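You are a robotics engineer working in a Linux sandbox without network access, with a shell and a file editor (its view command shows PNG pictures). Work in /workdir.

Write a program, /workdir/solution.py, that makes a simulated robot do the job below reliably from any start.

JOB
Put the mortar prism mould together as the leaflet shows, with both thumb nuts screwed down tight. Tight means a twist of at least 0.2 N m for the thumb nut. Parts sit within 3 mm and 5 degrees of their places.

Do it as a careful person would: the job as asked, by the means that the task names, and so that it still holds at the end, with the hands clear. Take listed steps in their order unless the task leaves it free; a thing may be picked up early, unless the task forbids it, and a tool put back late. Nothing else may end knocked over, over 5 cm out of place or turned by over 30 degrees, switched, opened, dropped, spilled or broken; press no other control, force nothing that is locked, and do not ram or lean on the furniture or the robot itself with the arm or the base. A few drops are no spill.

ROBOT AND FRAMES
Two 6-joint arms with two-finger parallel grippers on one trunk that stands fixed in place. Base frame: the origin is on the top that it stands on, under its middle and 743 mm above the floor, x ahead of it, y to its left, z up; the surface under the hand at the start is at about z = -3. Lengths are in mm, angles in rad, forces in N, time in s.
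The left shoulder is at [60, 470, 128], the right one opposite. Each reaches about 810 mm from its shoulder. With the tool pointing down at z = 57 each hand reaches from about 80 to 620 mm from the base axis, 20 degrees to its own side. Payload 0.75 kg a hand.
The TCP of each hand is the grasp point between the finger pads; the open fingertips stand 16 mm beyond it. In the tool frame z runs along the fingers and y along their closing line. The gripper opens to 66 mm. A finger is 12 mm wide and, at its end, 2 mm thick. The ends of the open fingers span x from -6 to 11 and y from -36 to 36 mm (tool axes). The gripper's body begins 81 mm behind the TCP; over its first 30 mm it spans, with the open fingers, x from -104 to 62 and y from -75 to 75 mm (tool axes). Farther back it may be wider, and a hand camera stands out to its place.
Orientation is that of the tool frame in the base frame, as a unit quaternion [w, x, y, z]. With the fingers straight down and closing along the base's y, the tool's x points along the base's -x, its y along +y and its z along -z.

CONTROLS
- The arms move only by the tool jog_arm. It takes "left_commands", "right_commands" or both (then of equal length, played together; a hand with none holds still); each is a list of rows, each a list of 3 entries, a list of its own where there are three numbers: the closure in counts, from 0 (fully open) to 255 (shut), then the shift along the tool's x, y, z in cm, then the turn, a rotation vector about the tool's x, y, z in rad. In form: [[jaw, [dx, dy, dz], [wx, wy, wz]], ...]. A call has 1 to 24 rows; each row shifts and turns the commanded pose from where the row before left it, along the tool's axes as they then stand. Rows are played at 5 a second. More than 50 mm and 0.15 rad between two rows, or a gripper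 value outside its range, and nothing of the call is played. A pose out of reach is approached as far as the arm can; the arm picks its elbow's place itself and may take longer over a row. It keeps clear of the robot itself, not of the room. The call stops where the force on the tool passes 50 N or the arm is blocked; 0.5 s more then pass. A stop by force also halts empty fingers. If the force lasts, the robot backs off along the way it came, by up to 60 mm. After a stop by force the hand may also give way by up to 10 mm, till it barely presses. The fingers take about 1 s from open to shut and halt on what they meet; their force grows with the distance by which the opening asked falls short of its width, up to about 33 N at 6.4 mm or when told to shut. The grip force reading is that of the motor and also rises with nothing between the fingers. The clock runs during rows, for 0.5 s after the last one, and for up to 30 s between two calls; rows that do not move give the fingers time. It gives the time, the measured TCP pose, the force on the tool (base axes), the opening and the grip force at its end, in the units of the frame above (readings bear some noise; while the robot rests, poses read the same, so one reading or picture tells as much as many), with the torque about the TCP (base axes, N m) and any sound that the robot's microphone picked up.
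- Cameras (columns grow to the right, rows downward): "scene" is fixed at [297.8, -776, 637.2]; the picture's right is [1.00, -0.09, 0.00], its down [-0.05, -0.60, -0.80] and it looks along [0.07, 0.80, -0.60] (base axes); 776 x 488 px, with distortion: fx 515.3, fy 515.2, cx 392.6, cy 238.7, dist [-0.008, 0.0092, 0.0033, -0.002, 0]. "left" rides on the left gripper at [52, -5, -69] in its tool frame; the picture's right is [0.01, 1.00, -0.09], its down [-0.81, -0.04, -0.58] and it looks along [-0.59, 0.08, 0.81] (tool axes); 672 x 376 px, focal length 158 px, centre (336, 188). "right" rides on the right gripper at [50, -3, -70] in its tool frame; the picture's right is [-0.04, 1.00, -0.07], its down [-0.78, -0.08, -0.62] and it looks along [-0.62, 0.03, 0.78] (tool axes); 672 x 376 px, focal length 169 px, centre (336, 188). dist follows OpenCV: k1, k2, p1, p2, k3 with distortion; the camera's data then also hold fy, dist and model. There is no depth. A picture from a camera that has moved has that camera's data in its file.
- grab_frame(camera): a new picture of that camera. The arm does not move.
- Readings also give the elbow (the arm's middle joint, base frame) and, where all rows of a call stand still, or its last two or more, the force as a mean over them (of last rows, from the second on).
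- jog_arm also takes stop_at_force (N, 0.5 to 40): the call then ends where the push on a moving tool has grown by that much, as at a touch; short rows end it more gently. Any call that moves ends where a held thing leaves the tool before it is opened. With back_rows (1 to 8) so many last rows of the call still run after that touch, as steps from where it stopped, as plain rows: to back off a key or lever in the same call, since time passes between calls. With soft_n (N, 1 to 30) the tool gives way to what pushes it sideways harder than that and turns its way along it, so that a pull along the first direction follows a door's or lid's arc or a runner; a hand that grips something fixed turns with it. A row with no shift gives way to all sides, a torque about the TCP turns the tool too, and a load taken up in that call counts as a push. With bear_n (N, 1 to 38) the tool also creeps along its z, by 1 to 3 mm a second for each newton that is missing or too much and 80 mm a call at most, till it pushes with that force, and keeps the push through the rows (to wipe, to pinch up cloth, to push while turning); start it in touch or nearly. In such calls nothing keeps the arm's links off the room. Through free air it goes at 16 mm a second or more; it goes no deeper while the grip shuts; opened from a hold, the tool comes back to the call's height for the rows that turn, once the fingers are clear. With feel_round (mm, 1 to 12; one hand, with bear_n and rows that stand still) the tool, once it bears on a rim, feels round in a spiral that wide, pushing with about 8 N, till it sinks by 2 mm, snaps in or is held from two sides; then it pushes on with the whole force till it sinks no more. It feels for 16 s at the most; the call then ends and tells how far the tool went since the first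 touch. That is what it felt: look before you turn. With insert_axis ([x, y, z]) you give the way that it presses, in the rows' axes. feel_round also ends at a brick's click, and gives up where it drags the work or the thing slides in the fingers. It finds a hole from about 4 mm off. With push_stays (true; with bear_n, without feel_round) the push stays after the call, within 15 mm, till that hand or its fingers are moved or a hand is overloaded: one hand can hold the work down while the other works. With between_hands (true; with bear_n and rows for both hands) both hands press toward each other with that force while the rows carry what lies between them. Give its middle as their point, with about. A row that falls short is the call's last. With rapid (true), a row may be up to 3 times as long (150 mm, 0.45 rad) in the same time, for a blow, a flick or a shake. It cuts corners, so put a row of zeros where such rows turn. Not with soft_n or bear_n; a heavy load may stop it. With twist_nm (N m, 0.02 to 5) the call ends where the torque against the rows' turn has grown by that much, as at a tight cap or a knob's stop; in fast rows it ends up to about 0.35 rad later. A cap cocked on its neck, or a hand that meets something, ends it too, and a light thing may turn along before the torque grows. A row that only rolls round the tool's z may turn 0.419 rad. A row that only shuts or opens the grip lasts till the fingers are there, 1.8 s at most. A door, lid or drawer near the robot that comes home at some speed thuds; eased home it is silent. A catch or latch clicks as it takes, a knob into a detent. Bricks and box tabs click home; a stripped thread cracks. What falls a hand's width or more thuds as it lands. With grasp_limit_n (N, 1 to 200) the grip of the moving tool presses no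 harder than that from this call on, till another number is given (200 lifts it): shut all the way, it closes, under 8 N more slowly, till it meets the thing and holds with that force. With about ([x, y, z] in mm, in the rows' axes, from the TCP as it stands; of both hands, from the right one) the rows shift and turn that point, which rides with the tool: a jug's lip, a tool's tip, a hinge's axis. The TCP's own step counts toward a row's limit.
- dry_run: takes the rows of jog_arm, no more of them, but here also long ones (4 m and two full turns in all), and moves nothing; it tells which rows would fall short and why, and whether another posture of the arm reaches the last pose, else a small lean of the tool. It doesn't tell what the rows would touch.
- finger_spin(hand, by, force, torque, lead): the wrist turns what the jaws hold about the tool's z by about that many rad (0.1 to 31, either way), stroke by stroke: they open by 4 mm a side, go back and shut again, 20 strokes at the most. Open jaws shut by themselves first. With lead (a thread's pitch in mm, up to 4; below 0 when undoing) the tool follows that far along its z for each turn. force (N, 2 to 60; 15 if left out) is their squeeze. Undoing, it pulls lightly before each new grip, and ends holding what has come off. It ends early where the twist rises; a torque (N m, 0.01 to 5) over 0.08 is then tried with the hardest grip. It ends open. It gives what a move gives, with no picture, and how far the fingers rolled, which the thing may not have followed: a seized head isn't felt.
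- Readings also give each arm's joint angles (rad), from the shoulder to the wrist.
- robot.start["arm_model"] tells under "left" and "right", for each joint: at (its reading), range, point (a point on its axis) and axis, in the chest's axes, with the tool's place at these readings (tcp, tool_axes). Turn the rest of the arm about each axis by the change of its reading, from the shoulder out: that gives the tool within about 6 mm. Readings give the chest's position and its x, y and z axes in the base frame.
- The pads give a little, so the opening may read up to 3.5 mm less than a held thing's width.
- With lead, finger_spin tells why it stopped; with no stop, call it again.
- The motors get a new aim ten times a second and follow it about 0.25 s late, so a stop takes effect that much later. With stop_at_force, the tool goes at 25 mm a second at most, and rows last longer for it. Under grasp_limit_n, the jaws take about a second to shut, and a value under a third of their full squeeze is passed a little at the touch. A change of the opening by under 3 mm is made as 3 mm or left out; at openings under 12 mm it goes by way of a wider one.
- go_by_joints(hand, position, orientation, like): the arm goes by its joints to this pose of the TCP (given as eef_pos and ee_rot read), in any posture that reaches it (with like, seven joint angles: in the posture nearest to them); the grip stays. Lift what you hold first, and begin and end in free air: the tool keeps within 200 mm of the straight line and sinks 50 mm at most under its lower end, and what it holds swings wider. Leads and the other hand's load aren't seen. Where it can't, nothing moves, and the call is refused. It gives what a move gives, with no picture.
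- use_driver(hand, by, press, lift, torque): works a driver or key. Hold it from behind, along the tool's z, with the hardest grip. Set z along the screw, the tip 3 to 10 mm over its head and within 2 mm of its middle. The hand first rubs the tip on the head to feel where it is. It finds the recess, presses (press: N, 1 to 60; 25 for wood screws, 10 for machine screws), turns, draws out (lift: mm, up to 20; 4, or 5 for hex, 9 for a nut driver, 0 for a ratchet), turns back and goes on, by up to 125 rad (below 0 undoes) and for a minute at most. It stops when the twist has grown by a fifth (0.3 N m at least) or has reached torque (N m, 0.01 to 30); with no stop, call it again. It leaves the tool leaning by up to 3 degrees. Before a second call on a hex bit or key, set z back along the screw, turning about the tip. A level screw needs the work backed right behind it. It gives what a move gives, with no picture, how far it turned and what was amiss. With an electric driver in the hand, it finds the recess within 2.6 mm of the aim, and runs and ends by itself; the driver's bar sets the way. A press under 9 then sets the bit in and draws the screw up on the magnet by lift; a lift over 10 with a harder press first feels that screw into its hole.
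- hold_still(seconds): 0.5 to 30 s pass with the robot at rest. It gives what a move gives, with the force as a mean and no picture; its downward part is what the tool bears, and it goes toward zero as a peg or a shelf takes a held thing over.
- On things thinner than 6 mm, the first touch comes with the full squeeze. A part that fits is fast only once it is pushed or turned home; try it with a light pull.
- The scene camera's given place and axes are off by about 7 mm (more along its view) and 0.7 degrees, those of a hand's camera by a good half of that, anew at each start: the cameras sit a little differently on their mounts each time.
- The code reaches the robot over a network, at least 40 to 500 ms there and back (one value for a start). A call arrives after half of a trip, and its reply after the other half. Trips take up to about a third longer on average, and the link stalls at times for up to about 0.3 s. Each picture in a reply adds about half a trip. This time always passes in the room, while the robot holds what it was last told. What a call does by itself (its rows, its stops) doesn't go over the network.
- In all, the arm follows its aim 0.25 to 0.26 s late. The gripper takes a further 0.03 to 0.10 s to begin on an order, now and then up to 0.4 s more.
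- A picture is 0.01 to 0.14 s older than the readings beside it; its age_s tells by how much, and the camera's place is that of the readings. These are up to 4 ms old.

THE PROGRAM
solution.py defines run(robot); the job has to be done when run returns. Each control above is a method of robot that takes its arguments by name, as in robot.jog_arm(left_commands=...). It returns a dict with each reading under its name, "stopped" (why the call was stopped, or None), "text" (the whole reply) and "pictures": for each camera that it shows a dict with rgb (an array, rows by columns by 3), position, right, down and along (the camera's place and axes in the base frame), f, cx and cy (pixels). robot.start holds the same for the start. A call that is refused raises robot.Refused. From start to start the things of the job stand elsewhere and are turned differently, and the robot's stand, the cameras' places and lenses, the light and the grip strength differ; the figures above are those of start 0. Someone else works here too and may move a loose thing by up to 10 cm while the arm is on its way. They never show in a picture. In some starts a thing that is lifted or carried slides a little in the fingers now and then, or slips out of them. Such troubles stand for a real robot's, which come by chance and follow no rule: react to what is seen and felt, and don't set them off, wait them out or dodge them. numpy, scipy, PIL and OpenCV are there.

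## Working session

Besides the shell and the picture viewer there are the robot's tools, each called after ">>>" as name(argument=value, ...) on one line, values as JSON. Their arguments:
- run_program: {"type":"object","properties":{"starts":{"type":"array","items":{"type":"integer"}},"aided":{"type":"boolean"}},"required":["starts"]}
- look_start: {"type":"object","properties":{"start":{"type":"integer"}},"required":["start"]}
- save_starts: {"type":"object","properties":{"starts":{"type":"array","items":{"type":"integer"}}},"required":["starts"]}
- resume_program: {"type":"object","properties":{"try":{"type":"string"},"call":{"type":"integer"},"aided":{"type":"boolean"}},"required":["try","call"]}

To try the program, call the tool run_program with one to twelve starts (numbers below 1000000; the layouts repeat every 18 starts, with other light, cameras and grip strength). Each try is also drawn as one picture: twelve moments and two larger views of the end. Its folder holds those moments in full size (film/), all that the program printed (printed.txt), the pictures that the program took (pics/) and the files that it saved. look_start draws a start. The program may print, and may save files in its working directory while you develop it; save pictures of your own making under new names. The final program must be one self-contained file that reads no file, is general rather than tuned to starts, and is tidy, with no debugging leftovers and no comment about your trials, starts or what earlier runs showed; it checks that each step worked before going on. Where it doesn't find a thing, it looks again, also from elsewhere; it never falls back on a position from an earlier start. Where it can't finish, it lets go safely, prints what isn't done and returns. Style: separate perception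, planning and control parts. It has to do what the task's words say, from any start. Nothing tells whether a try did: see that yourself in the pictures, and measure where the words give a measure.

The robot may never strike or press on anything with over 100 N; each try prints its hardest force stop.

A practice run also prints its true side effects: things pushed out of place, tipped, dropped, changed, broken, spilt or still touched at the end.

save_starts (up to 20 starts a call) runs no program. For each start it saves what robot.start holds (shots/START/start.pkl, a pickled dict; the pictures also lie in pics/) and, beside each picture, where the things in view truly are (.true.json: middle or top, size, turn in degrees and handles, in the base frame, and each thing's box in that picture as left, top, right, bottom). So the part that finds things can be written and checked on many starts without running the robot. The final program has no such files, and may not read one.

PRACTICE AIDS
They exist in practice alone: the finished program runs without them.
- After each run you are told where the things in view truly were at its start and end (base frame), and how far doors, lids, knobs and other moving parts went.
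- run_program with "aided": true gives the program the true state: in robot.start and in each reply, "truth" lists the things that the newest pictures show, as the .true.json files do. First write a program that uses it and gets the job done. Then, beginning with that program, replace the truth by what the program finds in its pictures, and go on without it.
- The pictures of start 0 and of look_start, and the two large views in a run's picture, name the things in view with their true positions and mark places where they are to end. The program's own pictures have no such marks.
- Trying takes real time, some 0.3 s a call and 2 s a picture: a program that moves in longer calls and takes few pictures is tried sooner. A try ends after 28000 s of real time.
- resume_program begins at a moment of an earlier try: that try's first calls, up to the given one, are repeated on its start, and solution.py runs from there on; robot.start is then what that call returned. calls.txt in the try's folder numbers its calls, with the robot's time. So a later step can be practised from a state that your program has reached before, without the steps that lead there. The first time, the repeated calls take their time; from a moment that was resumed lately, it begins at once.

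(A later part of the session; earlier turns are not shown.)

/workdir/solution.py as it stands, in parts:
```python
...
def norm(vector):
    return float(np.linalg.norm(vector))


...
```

>>> run_program(starts=[161,162,163,164,165,166,167,168,169,170,171,172])

```text
start 161: the program ran to its end; ended at 2151 s after 1598 calls; force stops 0; side effects: none; picture: runs/051_start161/film.png
truly, at the start (base frame, mm): mould base middle [348.0, 23.0, 8.0], turned -39.0 degrees; end plate middle [238.0, -155.0, 11.0], turned 107.0 degrees; end plate middle [208.0, -365.0, 11.0], turned 6.0 degrees; mould divider middle [319.0, 357.0, 20.0], turned -5.0 degrees; mould divider middle [311.0, 313.0, 20.0], turned -5.0 degrees; mould divider middle [307.0, 270.0, 20.0], turned -5.0 degrees; mould divider middle [303.0, 226.0, 20.0], turned -5.0 degrees; thumb nut middle [446.0, 412.0, 5.0], turned -123.0 degrees; thumb nut middle [499.0, 249.0, 5.0], turned -138.0 degrees; leaflet middle [657.0, -39.0, 126.0], turned -88.0 degrees
truly, at the end (base frame, mm): mould base middle [346.0, 21.0, 8.0], turned -39.0 degrees; end plate middle [421.0, -41.0, 25.0], turned -39.0 degrees; end plate middle [270.0, 82.0, 25.0], turned 141.0 degrees; mould divider middle [330.0, 3.0, 25.0], turned 141.0 degrees; mould divider middle [390.0, 76.0, 25.0], turned 141.0 degrees; mould divider middle [360.0, 40.0, 25.0], turned 141.0 degrees; mould divider middle [300.0, -34.0, 25.0], turned 141.0 degrees; thumb nut middle [264.0, 87.0, 36.0], turned 40.0 degrees; thumb nut middle [428.0, -45.0, 36.0], turned -128.0 degrees
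Trouble: the left arm was stopped in row 6 (left hand): the held thing left the tool; the commanded pose is now the measured one.
Trouble: the divider doesn't go into its place.
Trouble: the divider doesn't go into its place.
Trouble: the divider doesn't go into its place.
Trouble: the divider doesn't go into its place.
The mould is put together.

start 162: the program ran to its end; ended at 1464 s after 918 calls; force stops 0; side effects: none; picture: runs/051_start162/film.png
truly, at the start (base frame, mm): mould base middle [349.0, 54.0, 13.0], turned -178.0 degrees; end plate middle [373.0, -175.0, 16.0], turned -91.0 degrees; end plate middle [384.0, -351.0, 16.0], turned 61.0 degrees; mould divider middle [294.0, 315.0, 25.0], turned 5.0 degrees; mould divider middle [298.0, 271.0, 25.0], turned 5.0 degrees; mould divider middle [301.0, 228.0, 25.0], turned 5.0 degrees; mould divider middle [305.0, 184.0, 25.0], turned 5.0 degrees; thumb nut middle [250.0, 405.0, 10.0], turned 94.0 degrees; thumb nut middle [290.0, 362.0, 14.0], turned 89.0 degrees; leaflet middle [689.0, -99.0, 140.0], turned -84.0 degrees
truly, at the end (base frame, mm): mould base middle [349.0, 54.0, 13.0], turned -178.0 degrees; end plate middle [251.0, 51.0, 30.0], turned -178.0 degrees; end plate middle [446.0, 58.0, 30.0], turned 2.0 degrees; mould divider middle [349.0, 31.0, 30.0], turned -178.0 degrees; mould divider middle [350.0, -17.0, 30.0], turned -178.0 degrees; mould divider middle [347.0, 79.0, 30.0], turned -178.0 degrees; mould divider middle [346.0, 126.0, 30.0], turned -178.0 degrees; thumb nut middle [454.0, 58.0, 41.0], turned 66.0 degrees; thumb nut middle [243.0, 51.0, 41.0], turned -141.0 degrees
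Trouble: the end plate isn't where it was.
The mould is put together.

start 163: the program ran to its end; ended at 1637 s after 1346 calls; force stops 0; side effects: none; picture: runs/051_start163/film.png
truly, at the start (base frame, mm): mould base middle [365.0, -118.0, 8.0], turned -176.0 degrees; end plate middle [279.0, -360.0, 12.0], turned 82.0 degrees; end plate middle [238.0, -498.0, 12.0], turned 177.0 degrees; mould divider middle [264.0, 204.0, 22.0], turned -3.0 degrees; mould divider middle [273.0, 157.0, 22.0], turned -3.0 degrees; mould divider middle [259.0, 109.0, 22.0], turned -3.0 degrees; mould divider middle [257.0, 61.0, 22.0], turned -3.0 degrees; thumb nut middle [533.0, 73.0, 5.0], turned -16.0 degrees; thumb nut middle [279.0, 19.0, 11.0], turned -117.0 degrees; leaflet middle [646.0, -167.0, 115.0], turned -95.0 degrees
truly, at the end (base frame, mm): mould base middle [365.0, -118.0, 8.0], turned -176.0 degrees; end plate middle [471.0, -111.0, 27.0], turned 4.0 degrees; end plate middle [259.0, -126.0, 27.0], turned -176.0 degrees; mould divider middle [363.0, -93.0, 27.0], turned -176.0 degrees; mould divider middle [367.0, -144.0, 27.0], turned -176.0 degrees; mould divider middle [359.0, -41.0, 27.0], turned 4.0 degrees; mould divider middle [370.0, -197.0, 27.0], turned -176.0 degrees; thumb nut middle [250.0, -127.0, 39.0], turned 10.0 degrees; thumb nut middle [480.0, -110.0, 39.0], turned 0.0 degrees
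Trouble: the thumb nut isn't where it was.
Trouble: the thumb nut isn't where it was.
Trouble: the right arm doesn't follow its aim.
The mould is put together.

start 164: the program ran to its end; ended at 1418 s after 1097 calls; force stops 0; side effects: none; picture: runs/051_start164/film.png
truly, at the start (base frame, mm): mould base middle [275.0, 34.0, 10.0], turned 8.0 degrees; end plate middle [334.0, -202.0, 14.0], turned -111.0 degrees; end plate middle [263.0, -392.0, 14.0], turned -159.0 degrees; mould divider middle [279.0, 339.0, 23.0], turned 2.0 degrees; mould divider middle [281.0, 293.0, 23.0], turned 2.0 degrees; mould divider middle [283.0, 248.0, 23.0], turned 2.0 degrees; mould divider middle [284.0, 203.0, 23.0], turned 2.0 degrees; thumb nut middle [479.0, 46.0, 7.0], turned 170.0 degrees; thumb nut middle [488.0, 188.0, 7.0], turned -116.0 degrees; leaflet middle [649.0, 74.0, 129.0], turned -88.0 degrees
truly, at the end (base frame, mm): mould base middle [274.0, 34.0, 10.0], turned 7.0 degrees; end plate middle [375.0, 46.0, 28.0], turned 8.0 degrees; end plate middle [174.0, 20.0, 28.0], turned -173.0 degrees; mould divider middle [284.0, -40.0, 28.0], turned -173.0 degrees; mould divider middle [277.0, 9.0, 28.0], turned -173.0 degrees; mould divider middle [271.0, 58.0, 28.0], turned -173.0 degrees; mould divider middle [264.0, 107.0, 28.0], turned 7.0 degrees; thumb nut middle [383.0, 48.0, 39.0], turned -11.0 degrees; thumb nut middle [166.0, 19.0, 39.0], turned 166.0 degrees
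Trouble: the end plate isn't where it was.
Trouble: the end plate doesn't go into its place.
The mould is put together.

start 165: the program ran to its end; ended at 1488 s after 1274 calls; force stops 0; side effects: none; picture: runs/051_start165/film.png
truly, at the start (base frame, mm): mould base middle [370.0, 0.0, 17.0], turned 169.0 degrees; end plate middle [352.0, -238.0, 21.0], turned -96.0 degrees; end plate middle [347.0, -408.0, 21.0], turned 132.0 degrees; mould divider middle [313.0, 348.0, 30.0], turned 3.0 degrees; mould divider middle [315.0, 300.0, 30.0], turned 3.0 degrees; mould divider middle [318.0, 252.0, 30.0], turned 3.0 degrees; mould divider middle [320.0, 203.0, 30.0], turned 3.0 degrees; thumb nut middle [502.0, 275.0, 18.0], turned -27.0 degrees; thumb nut middle [539.0, 382.0, 13.0], turned -109.0 degrees; leaflet middle [689.0, 110.0, 129.0], turned -82.0 degrees
truly, at the end (base frame, mm): mould base middle [370.0, 0.0, 17.0], turned 169.0 degrees; end plate middle [265.0, 21.0, 36.0], turned 169.0 degrees; end plate middle [476.0, -21.0, 36.0], turned -11.0 degrees; mould divider middle [384.0, 78.0, 36.0], turned 169.0 degrees; mould divider middle [375.0, 26.0, 36.0], turned 169.0 degrees; mould divider middle [366.0, -26.0, 36.0], turned 169.0 degrees; mould divider middle [356.0, -78.0, 36.0], turned 169.0 degrees; thumb nut middle [485.0, -22.0, 48.0], turned -31.0 degrees; thumb nut middle [256.0, 22.0, 48.0], turned -109.0 degrees
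The mould is put together.

start 166: the program ran to its end; ended at 1315 s after 964 calls; force stops 0; side effects: none; picture: runs/051_start166/film.png
truly, at the start (base frame, mm): mould base middle [228.0, 39.0, 7.0], turned -173.0 degrees; end plate middle [378.0, -326.0, 10.0], turned -45.0 degrees; end plate middle [402.0, -203.0, 10.0], turned -108.0 degrees; mould divider middle [302.0, 395.0, 19.0], turned 5.0 degrees; mould divider middle [306.0, 353.0, 19.0], turned 5.0 degrees; mould divider middle [310.0, 310.0, 19.0], turned 5.0 degrees; mould divider middle [313.0, 268.0, 19.0], turned 5.0 degrees; thumb nut middle [475.0, 157.0, 3.0], turned -69.0 degrees; thumb nut middle [516.0, 356.0, 3.0], turned -50.0 degrees; leaflet middle [684.0, 193.0, 117.0], turned -82.0 degrees
truly, at the end (base frame, mm): mould base middle [228.0, 37.0, 7.0], turned -173.0 degrees; end plate middle [133.0, 25.0, 23.0], turned -173.0 degrees; end plate middle [323.0, 49.0, 23.0], turned 7.0 degrees; mould divider middle [236.0, -32.0, 23.0], turned -173.0 degrees; mould divider middle [231.0, 14.0, 23.0], turned -173.0 degrees; mould divider middle [225.0, 60.0, 23.0], turned 7.0 degrees; mould divider middle [219.0, 107.0, 23.0], turned 7.0 degrees; thumb nut middle [126.0, 24.0, 34.0], turned -3.0 degrees; thumb nut middle [331.0, 50.0, 34.0], turned -177.0 degrees
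Trouble: the right arm was stopped in row 1 (right hand): the held thing left the tool; the commanded pose is now the measured one.
The mould is put together.

start 167: the program ran to its end; ended at 1222 s after 1001 calls; force stops 0; side effects: none; picture: runs/051_start167/film.png
truly, at the start (base frame, mm): mould base middle [243.0, -6.0, 11.0], turned 85.0 degrees; end plate middle [392.0, -238.0, 15.0], turned -17.0 degrees; end plate middle [150.0, -265.0, 15.0], turned -21.0 degrees; mould divider middle [327.0, 367.0, 25.0], turned -5.0 degrees; mould divider middle [323.0, 319.0, 25.0], turned -5.0 degrees; mould divider middle [319.0, 271.0, 25.0], turned -5.0 degrees; mould divider middle [315.0, 223.0, 25.0], turned -5.0 degrees; thumb nut middle [423.0, 26.0, 8.0], turned 95.0 degrees; thumb nut middle [552.0, 422.0, 7.0], turned -145.0 degrees; leaflet middle [592.0, -122.0, 123.0], turned -98.0 degrees
truly, at the end (base frame, mm): mould base middle [243.0, -6.0, 11.0], turned 85.0 degrees; end plate middle [253.0, 101.0, 30.0], turned 85.0 degrees; end plate middle [233.0, -113.0, 30.0], turned -95.0 degrees; mould divider middle [217.0, -3.0, 30.0], turned 85.0 degrees; mould divider middle [269.0, -8.0, 30.0], turned 85.0 degrees; mould divider middle [321.0, -13.0, 30.0], turned 85.0 degrees; mould divider middle [164.0, 2.0, 30.0], turned -95.0 degrees; thumb nut middle [232.0, -122.0, 42.0], turned 41.0 degrees; thumb nut middle [254.0, 110.0, 42.0], turned -136.0 degrees
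Trouble: the end plate isn't where it was.
The mould is put together.

start 168: the program ran to its end; ended at 1452 s after 957 calls; force stops 0; side effects: none; picture: runs/051_start168/film.png
truly, at the start (base frame, mm): mould base middle [389.0, -25.0, 10.0], turned -20.0 degrees; end plate middle [193.0, -268.0, 14.0], turned 61.0 degrees; end plate middle [332.0, -429.0, 14.0], turned -103.0 degrees; mould divider middle [322.0, 276.0, 22.0], turned 2.0 degrees; mould divider middle [323.0, 232.0, 22.0], turned 2.0 degrees; mould divider middle [325.0, 189.0, 22.0], turned 2.0 degrees; mould divider middle [326.0, 145.0, 22.0], turned 2.0 degrees; thumb nut middle [262.0, 327.0, 7.0], turned 141.0 degrees; thumb nut middle [430.0, 360.0, 7.0], turned -163.0 degrees; leaflet middle [686.0, -170.0, 119.0], turned -79.0 degrees
truly, at the end (base frame, mm): mould base middle [389.0, -25.0, 10.0], turned -20.0 degrees; end plate middle [297.0, 8.0, 27.0], turned 160.0 degrees; end plate middle [480.0, -58.0, 27.0], turned -20.0 degrees; mould divider middle [413.0, 42.0, 27.0], turned 160.0 degrees; mould divider middle [397.0, -3.0, 27.0], turned 160.0 degrees; mould divider middle [381.0, -47.0, 27.0], turned 160.0 degrees; mould divider middle [365.0, -92.0, 27.0], turned -20.0 degrees; thumb nut middle [289.0, 11.0, 38.0], turned -179.0 degrees; thumb nut middle [488.0, -61.0, 38.0], turned 3.0 degrees
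The mould is put together.

start 169: the program ran to its end; ended at 1164 s after 867 calls; force stops 0; side effects: none; picture: runs/051_start169/film.png
truly, at the start (base frame, mm): mould base middle [344.0, -39.0, 14.0], turned -38.0 degrees; end plate middle [366.0, -302.0, 17.0], turned -105.0 degrees; end plate middle [205.0, -437.0, 17.0], turned 178.0 degrees; mould divider middle [229.0, 271.0, 26.0], turned 5.0 degrees; mould divider middle [228.0, 228.0, 26.0], turned 5.0 degrees; mould divider middle [232.0, 184.0, 26.0], turned 5.0 degrees; mould divider middle [236.0, 140.0, 26.0], turned 5.0 degrees; thumb nut middle [383.0, 298.0, 16.0], turned -24.0 degrees; thumb nut middle [251.0, 339.0, 11.0], turned 34.0 degrees; leaflet middle [643.0, -139.0, 127.0], turned -87.0 degrees
truly, at the end (base frame, mm): mould base middle [345.0, -37.0, 14.0], turned -37.0 degrees; end plate middle [423.0, -96.0, 31.0], turned -37.0 degrees; end plate middle [268.0, 22.0, 31.0], turned 143.0 degrees; mould divider middle [389.0, 20.0, 31.0], turned 143.0 degrees; mould divider middle [331.0, -56.0, 31.0], turned 143.0 degrees; mould divider middle [302.0, -94.0, 31.0], turned 142.0 degrees; mould divider middle [360.0, -18.0, 31.0], turned 143.0 degrees; thumb nut middle [429.0, -101.0, 42.0], turned 49.0 degrees; thumb nut middle [262.0, 27.0, 42.0], turned -98.0 degrees
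The mould is put together.

start 170: the program ran to its end; ended at 2016 s after 1179 calls; force stops 0; side effects: none; picture: runs/051_start170/film.png
truly, at the start (base frame, mm): mould base middle [310.0, -62.0, 9.0], turned -37.0 degrees; end plate middle [335.0, -291.0, 13.0], turned -86.0 degrees; end plate middle [352.0, -382.0, 13.0], turned -50.0 degrees; mould divider middle [306.0, 283.0, 21.0], turned 0.0 degrees; mould divider middle [311.0, 236.0, 21.0], turned 0.0 degrees; mould divider middle [311.0, 190.0, 21.0], turned 0.0 degrees; mould divider middle [311.0, 145.0, 21.0], turned 0.0 degrees; thumb nut middle [515.0, 151.0, 5.0], turned 54.0 degrees; thumb nut middle [383.0, 337.0, 5.0], turned 8.0 degrees; leaflet middle [663.0, -16.0, 123.0], turned -83.0 degrees
truly, at the end (base frame, mm): mould base middle [310.0, -62.0, 9.0], turned -37.0 degrees; end plate middle [392.0, -123.0, 26.0], turned -37.0 degrees; end plate middle [228.0, -1.0, 26.0], turned 143.0 degrees; mould divider middle [354.0, -2.0, 26.0], turned 143.0 degrees; mould divider middle [265.0, -121.0, 26.0], turned -37.0 degrees; mould divider middle [295.0, -82.0, 26.0], turned 143.0 degrees; mould divider middle [325.0, -42.0, 26.0], turned 143.0 degrees; thumb nut middle [398.0, -128.0, 38.0], turned -14.0 degrees; thumb nut middle [221.0, 4.0, 38.0], turned 103.0 degrees
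Trouble: the right arm was stopped in row 6 (right hand): the held thing left the tool; the commanded pose is now the measured one.
Trouble: the thumb nut isn't where it was.
Trouble: the thumb nut isn't where it was.
Trouble: the fingers missed the thumb nut.
Trouble: the divider doesn't go into its place.
The mould is put together.

start 171: the program ran to its end; ended at 1682 s after 1169 calls; force stops 0; side effects: none; picture: runs/051_start171/film.png
truly, at the start (base frame, mm): mould base middle [314.0, -98.0, 11.0], turned 85.0 degrees; end plate middle [261.0, -304.0, 16.0], turned 97.0 degrees; end plate middle [268.0, -402.0, 16.0], turned -86.0 degrees; mould divider middle [224.0, 273.0, 25.0], turned 2.0 degrees; mould divider middle [232.0, 225.0, 25.0], turned 2.0 degrees; mould divider middle [228.0, 174.0, 25.0], turned 2.0 degrees; mould divider middle [230.0, 125.0, 25.0], turned 2.0 degrees; thumb nut middle [400.0, 84.0, 8.0], turned 8.0 degrees; thumb nut middle [180.0, 308.0, 12.0], turned 63.0 degrees; leaflet middle [630.0, 33.0, 124.0], turned -87.0 degrees
truly, at the end (base frame, mm): mould base middle [314.0, -98.0, 11.0], turned 85.0 degrees; end plate middle [324.0, 12.0, 31.0], turned 85.0 degrees; end plate middle [303.0, -208.0, 31.0], turned -95.0 degrees; mould divider middle [233.0, -90.0, 31.0], turned 85.0 degrees; mould divider middle [340.0, -101.0, 31.0], turned -95.0 degrees; mould divider middle [286.0, -96.0, 31.0], turned 85.0 degrees; mould divider middle [394.0, -106.0, 31.0], turned -95.0 degrees; thumb nut middle [324.0, 21.0, 43.0], turned -71.0 degrees; thumb nut middle [303.0, -217.0, 43.0], turned 174.0 degrees
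Trouble: the end plate isn't where it was.
The mould is put together.

start 172: the program ran to its end; ended at 1086 s after 890 calls; force stops 0; side effects: none; picture: runs/051_start172/film.png
truly, at the start (base frame, mm): mould base middle [291.0, 0.0, 12.0], turned 178.0 degrees; end plate middle [400.0, -176.0, 16.0], turned 110.0 degrees; end plate middle [159.0, -232.0, 16.0], turned -166.0 degrees; mould divider middle [304.0, 350.0, 25.0], turned -3.0 degrees; mould divider middle [302.0, 304.0, 25.0], turned -3.0 degrees; mould divider middle [299.0, 258.0, 25.0], turned -3.0 degrees; mould divider middle [297.0, 211.0, 25.0], turned -3.0 degrees; thumb nut middle [227.0, 406.0, 9.0], turned 90.0 degrees; thumb nut middle [510.0, 249.0, 9.0], turned -2.0 degrees; leaflet middle [659.0, -60.0, 126.0], turned -99.0 degrees
truly, at the end (base frame, mm): mould base middle [291.0, 0.0, 12.0], turned 178.0 degrees; end plate middle [395.0, -3.0, 30.0], turned -2.0 degrees; end plate middle [187.0, 3.0, 30.0], turned 178.0 degrees; mould divider middle [292.0, 25.0, 30.0], turned 178.0 degrees; mould divider middle [290.0, -25.0, 30.0], turned 179.0 degrees; mould divider middle [288.0, -76.0, 30.0], turned 178.0 degrees; mould divider middle [293.0, 76.0, 30.0], turned 179.0 degrees; thumb nut middle [179.0, 3.0, 42.0], turned -19.0 degrees; thumb nut middle [403.0, -3.0, 42.0], turned 95.0 degrees
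The mould is put together.
```

```bash
cd /workdir; cp solution.py dev/keep/solution_051.py; ls runs/051_start161 | head; sed -n '300,303p' runs/051_start161/calls.txt | cut -c1-250; cat > /tmp/v.py <<'EOF'
import numpy as np
E = {
161: [(346,21,8,-39),(421,-41,25,-39),(270,82,25,141),(330,3,25,141),(390,76,25,141),(360,40,25,141),(300,-34,25,141),(264,87,36,0),(428,-45,36,0)],
162: [(349,54,13,-178),(251,51,30,-178),(446,58,30,2),(349,31,30,-178),(350,-17,30,-178),(347,79,30,-178),(346,126,30,-178),(454,58,41,0),(243,51,41,0)],
163: [(365,-118,8,-176),(471,-111,27,4),(259,-126,27,-176),(363,-93,27,-176),(367,-144,27,-176),(359,-41,27,4),(370,-197,27,-176),(250,-127,39,0),(480,-110,39,0)],
164: [(274,34,10,7),(375,46,28,8),(174,20,28,-173),(284,-40,28,-173),(277,9,28,-173),(271,58,28,-173),(264,107,28,7),(383,48,39,0),(166,19,39,0)],
165: [(370,0,17,169),(265,21,36,169),(476,-21,36,-11),(384,78,36,169),(375,26,36,169),(366,-26,36,169),(356,-78,36,169),(485,-22,48,0),(256,22,48,0)],
166: [(228,37,7,-173),(133,25,23,-173),(323,49,23,7),(236,-32,23,-173),(231,14,23,-173),(225,60,23,7),(219,107,23,7),(126,24,34,0),(331,50,34,0)],
167: [(243,-6,11,85),(253,101,30,85),(233,-113,30,-95),(217,-3,30,85),(269,-8,30,85),(321,-13,30,85),(164,2,30,-95),(232,-122,42,0),(254,110,42,0)],
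168: [(389,-25,10,-20),(297,8,27,160),(480,-58,27,-20),(413,42,27,160),(397,-3,27,160),(381,-47,27,160),(365,-92,27,-20),(289,11,38,0),(488,-61,38,0)],
169: [(345,-37,14,-37),(423,-96,31,-37),(268,22,31,143),(389,20,31,143),(331,-56,31,143),(302,-94,31,142),(360,-18,31,143),(429,-101,42,0),(262,27,42,0)],
170: [(310,-62,9,-37),(392,-123,26,-37),(228,-1,26,143),(354,-2,26,143),(265,-121,26,-37),(295,-82,26,143),(325,-42,26,143),(398,-128,38,0),(221,4,38,0)],
171: [(314,-98,11,85),(324,12,31,85),(303,-208,31,-95),(233,-90,31,85),(340,-101,31,-95),(286,-96,31,85),(394,-106,31,-95),(324,21,43,0),(303,-217,43,0)],
172: [(291,0,12,178),(395,-3,30,-2),(187,3,30,178),(292,25,30,178),(290,-25,30,179),(288,-76,30,178),(293,76,30,179),(179,3,42,0),(403,-3,42,0)]}
for s, rows in E.items():
    a = np.array(rows, float); d = a[7,:2]-a[8,:2]; k = np.linalg.norm(d)/223.8; u = d/np.linalg.norm(d)
    p = (a[1:,:2]-a[0,:2]) @ np.array([u,[-u[1],u[0]]]).T
    want = k*np.array([(103.3,0),(-103.3,0),(0,-75.3),(0,-25.1),(0,25.1),(0,75.3),(111.9,0),(-111.9,0)])
    D = np.linalg.norm(p[:,None]-want,axis=2)
    print(s, 'scale %.2f'%k, 'seats filled', len(set(D.argmin(1))), 'worst offset %.1f mm'%D.min(1).max(), 'worst turn', abs((a[1:7,3]-a[0,3]+90)%180-90).max(), 'wall z spread', np.ptp(a[1:7,2]), 'nut over seat', (a[7:,2]-a[1,2]-10.75*k).round(1))
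EOF
python3 /tmp/v.py
```

```text
calls.txt
film
film.png
pics
printed.txt
solution.py
300 570.5 s jog_arm
301 571.4 s jog_arm
302 572.4 s jog_arm
303 573.3 s jog_arm
161 scale 0.94 seats filled 8 worst offset 1.6 mm worst turn 0.0 wall z spread 0.0 nut over seat [0.9 0.9]
162 scale 0.94 seats filled 8 worst offset 1.8 mm worst turn 0.0 wall z spread 0.0 nut over seat [0.9 0.9]
163 scale 1.03 seats filled 8 worst offset 1.8 mm worst turn 0.0 wall z spread 0.0 nut over seat [0.9 0.9]
164 scale 0.98 seats filled 8 worst offset 1.6 mm worst turn 1.0 wall z spread 0.0 nut over seat [0.5 0.5]
165 scale 1.04 seats filled 8 worst offset 1.2 mm worst turn 0.0 wall z spread 0.0 nut over seat [0.8 0.8]
166 scale 0.92 seats filled 8 worst offset 1.1 mm worst turn 0.0 wall z spread 0.0 nut over seat [1.1 1.1]
167 scale 1.04 seats filled 8 worst offset 1.1 mm worst turn 0.0 wall z spread 0.0 nut over seat [0.8 0.8]
168 scale 0.95 seats filled 8 worst offset 0.9 mm worst turn 0.0 wall z spread 0.0 nut over seat [0.8 0.8]
169 scale 0.94 seats filled 8 worst offset 1.2 mm worst turn 1.0 wall z spread 0.0 nut over seat [0.9 0.9]
170 scale 0.99 seats filled 8 worst offset 0.8 mm worst turn 0.0 wall z spread 0.0 nut over seat [1.4 1.4]
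171 scale 1.07 seats filled 8 worst offset 1.4 mm worst turn 0.0 wall z spread 0.0 nut over seat [0.5 0.5]
172 scale 1.00 seats filled 8 worst offset 1.2 mm worst turn 1.0 wall z spread 0.0 nut over seat [1.2 1.2]
```

View /workdir/runs/051_start161/film.png

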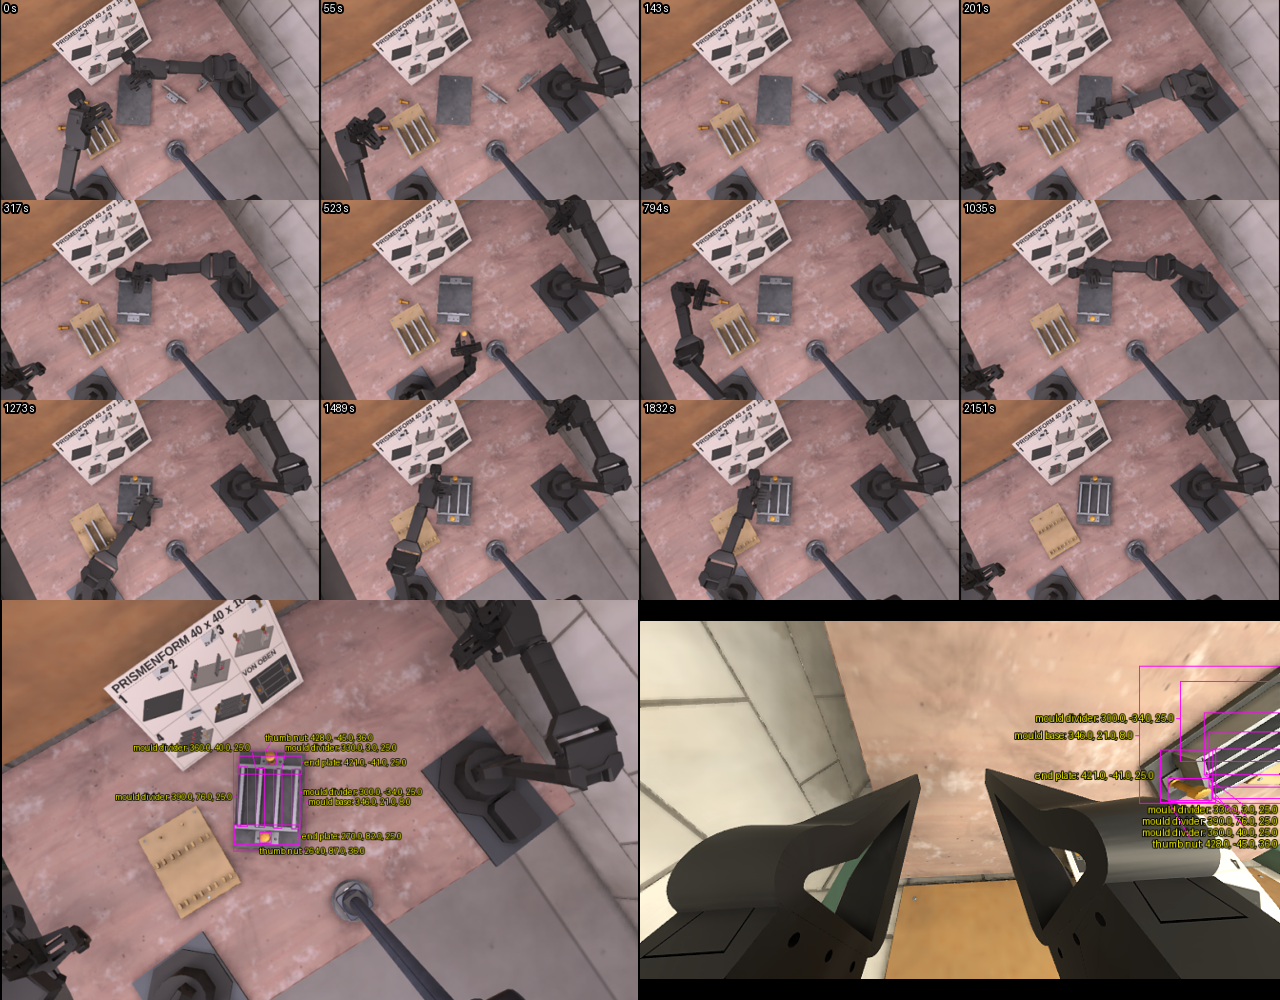

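View /workdir/runs/051_start170/film.png

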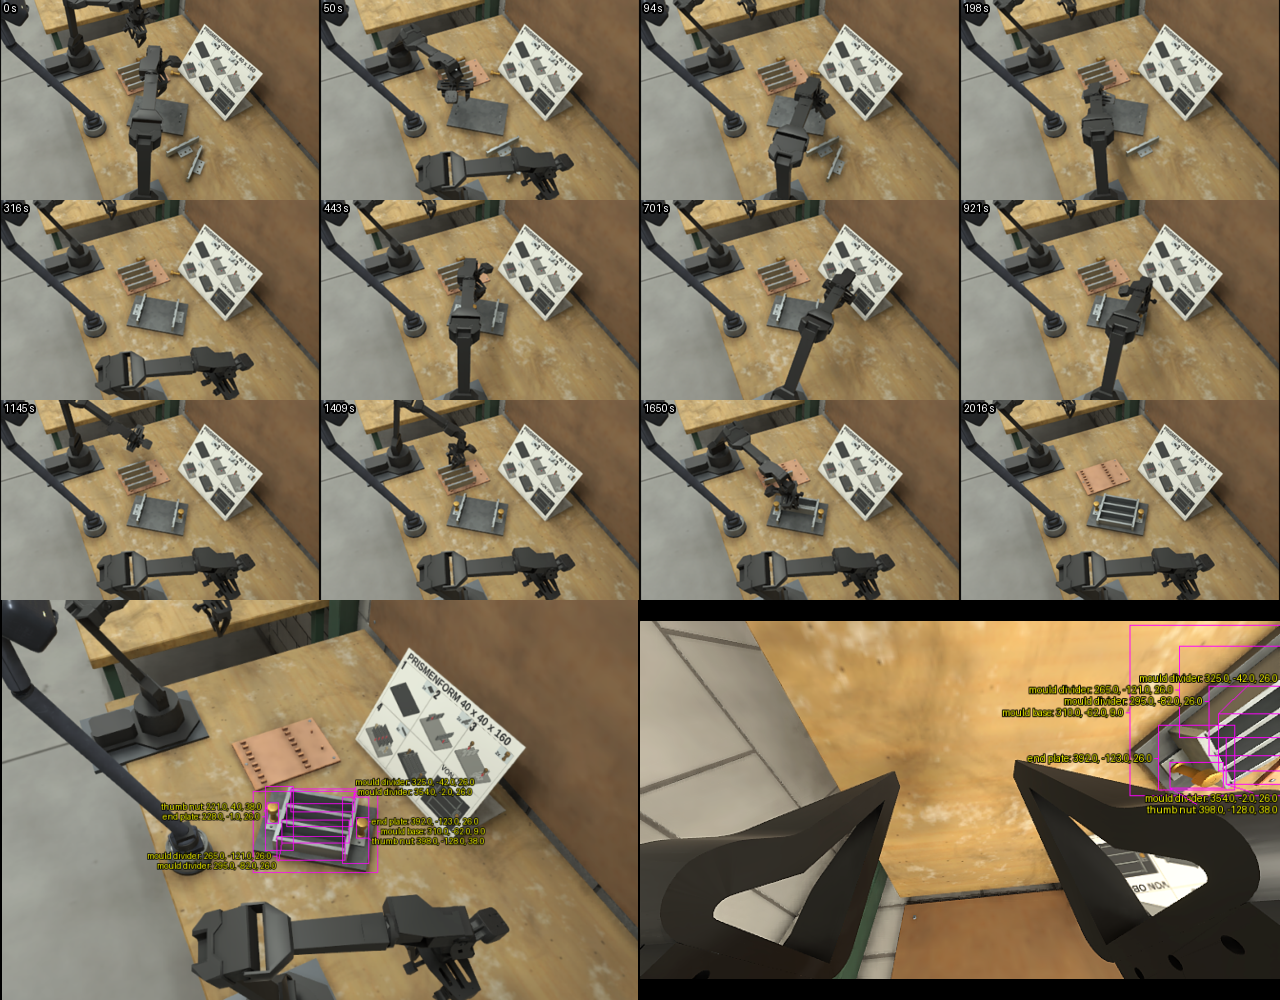

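```bash
cd /workdir; cmp solution.py runs/051_start172/solution.py && echo same; python3 dev/lint.py solution.py; grep -nE '^(import|from) |print\(' solution.py; cat runs/051_*/printed.txt | sed -E 's/(left|right)//g; s/row [0-9]+//' | cut -c1-90 | sort | uniq -c
```

```text
same
unused globals []
unused attrs set()
2428 lines; over 130: []
words [(365, '"""One arm\'s kinematics, with the errors that lie between it')]
6:import contextlib
7:import itertools
8:import math
9:from collections import defaultdict, namedtuple
10:from functools import cached_property, partial
12:import cv2
13:import numpy as np
14:from scipy.spatial.transform import Rotation
2401:                print(f"Trouble: {trouble}.")
2420:                print(f"Trouble: {trouble}.")
2427:    print("The mould is put together." if done else "Not done: " + ", ".join(job.undone() or ["the last check"]) + ".")
     12 The mould is put together.
      1 Trouble: the  arm doesn't follow its aim.
      3 Trouble: the  arm was stopped in  ( hand): the held thing  the tool; the commanded pose is
      5 Trouble: the divider doesn't go into its place.
      1 Trouble: the end plate doesn't go into its place.
      4 Trouble: the end plate isn't where it was.
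      1 Trouble: the fingers missed the thumb nut.
      4 Trouble: the thumb nut isn't where it was.
```

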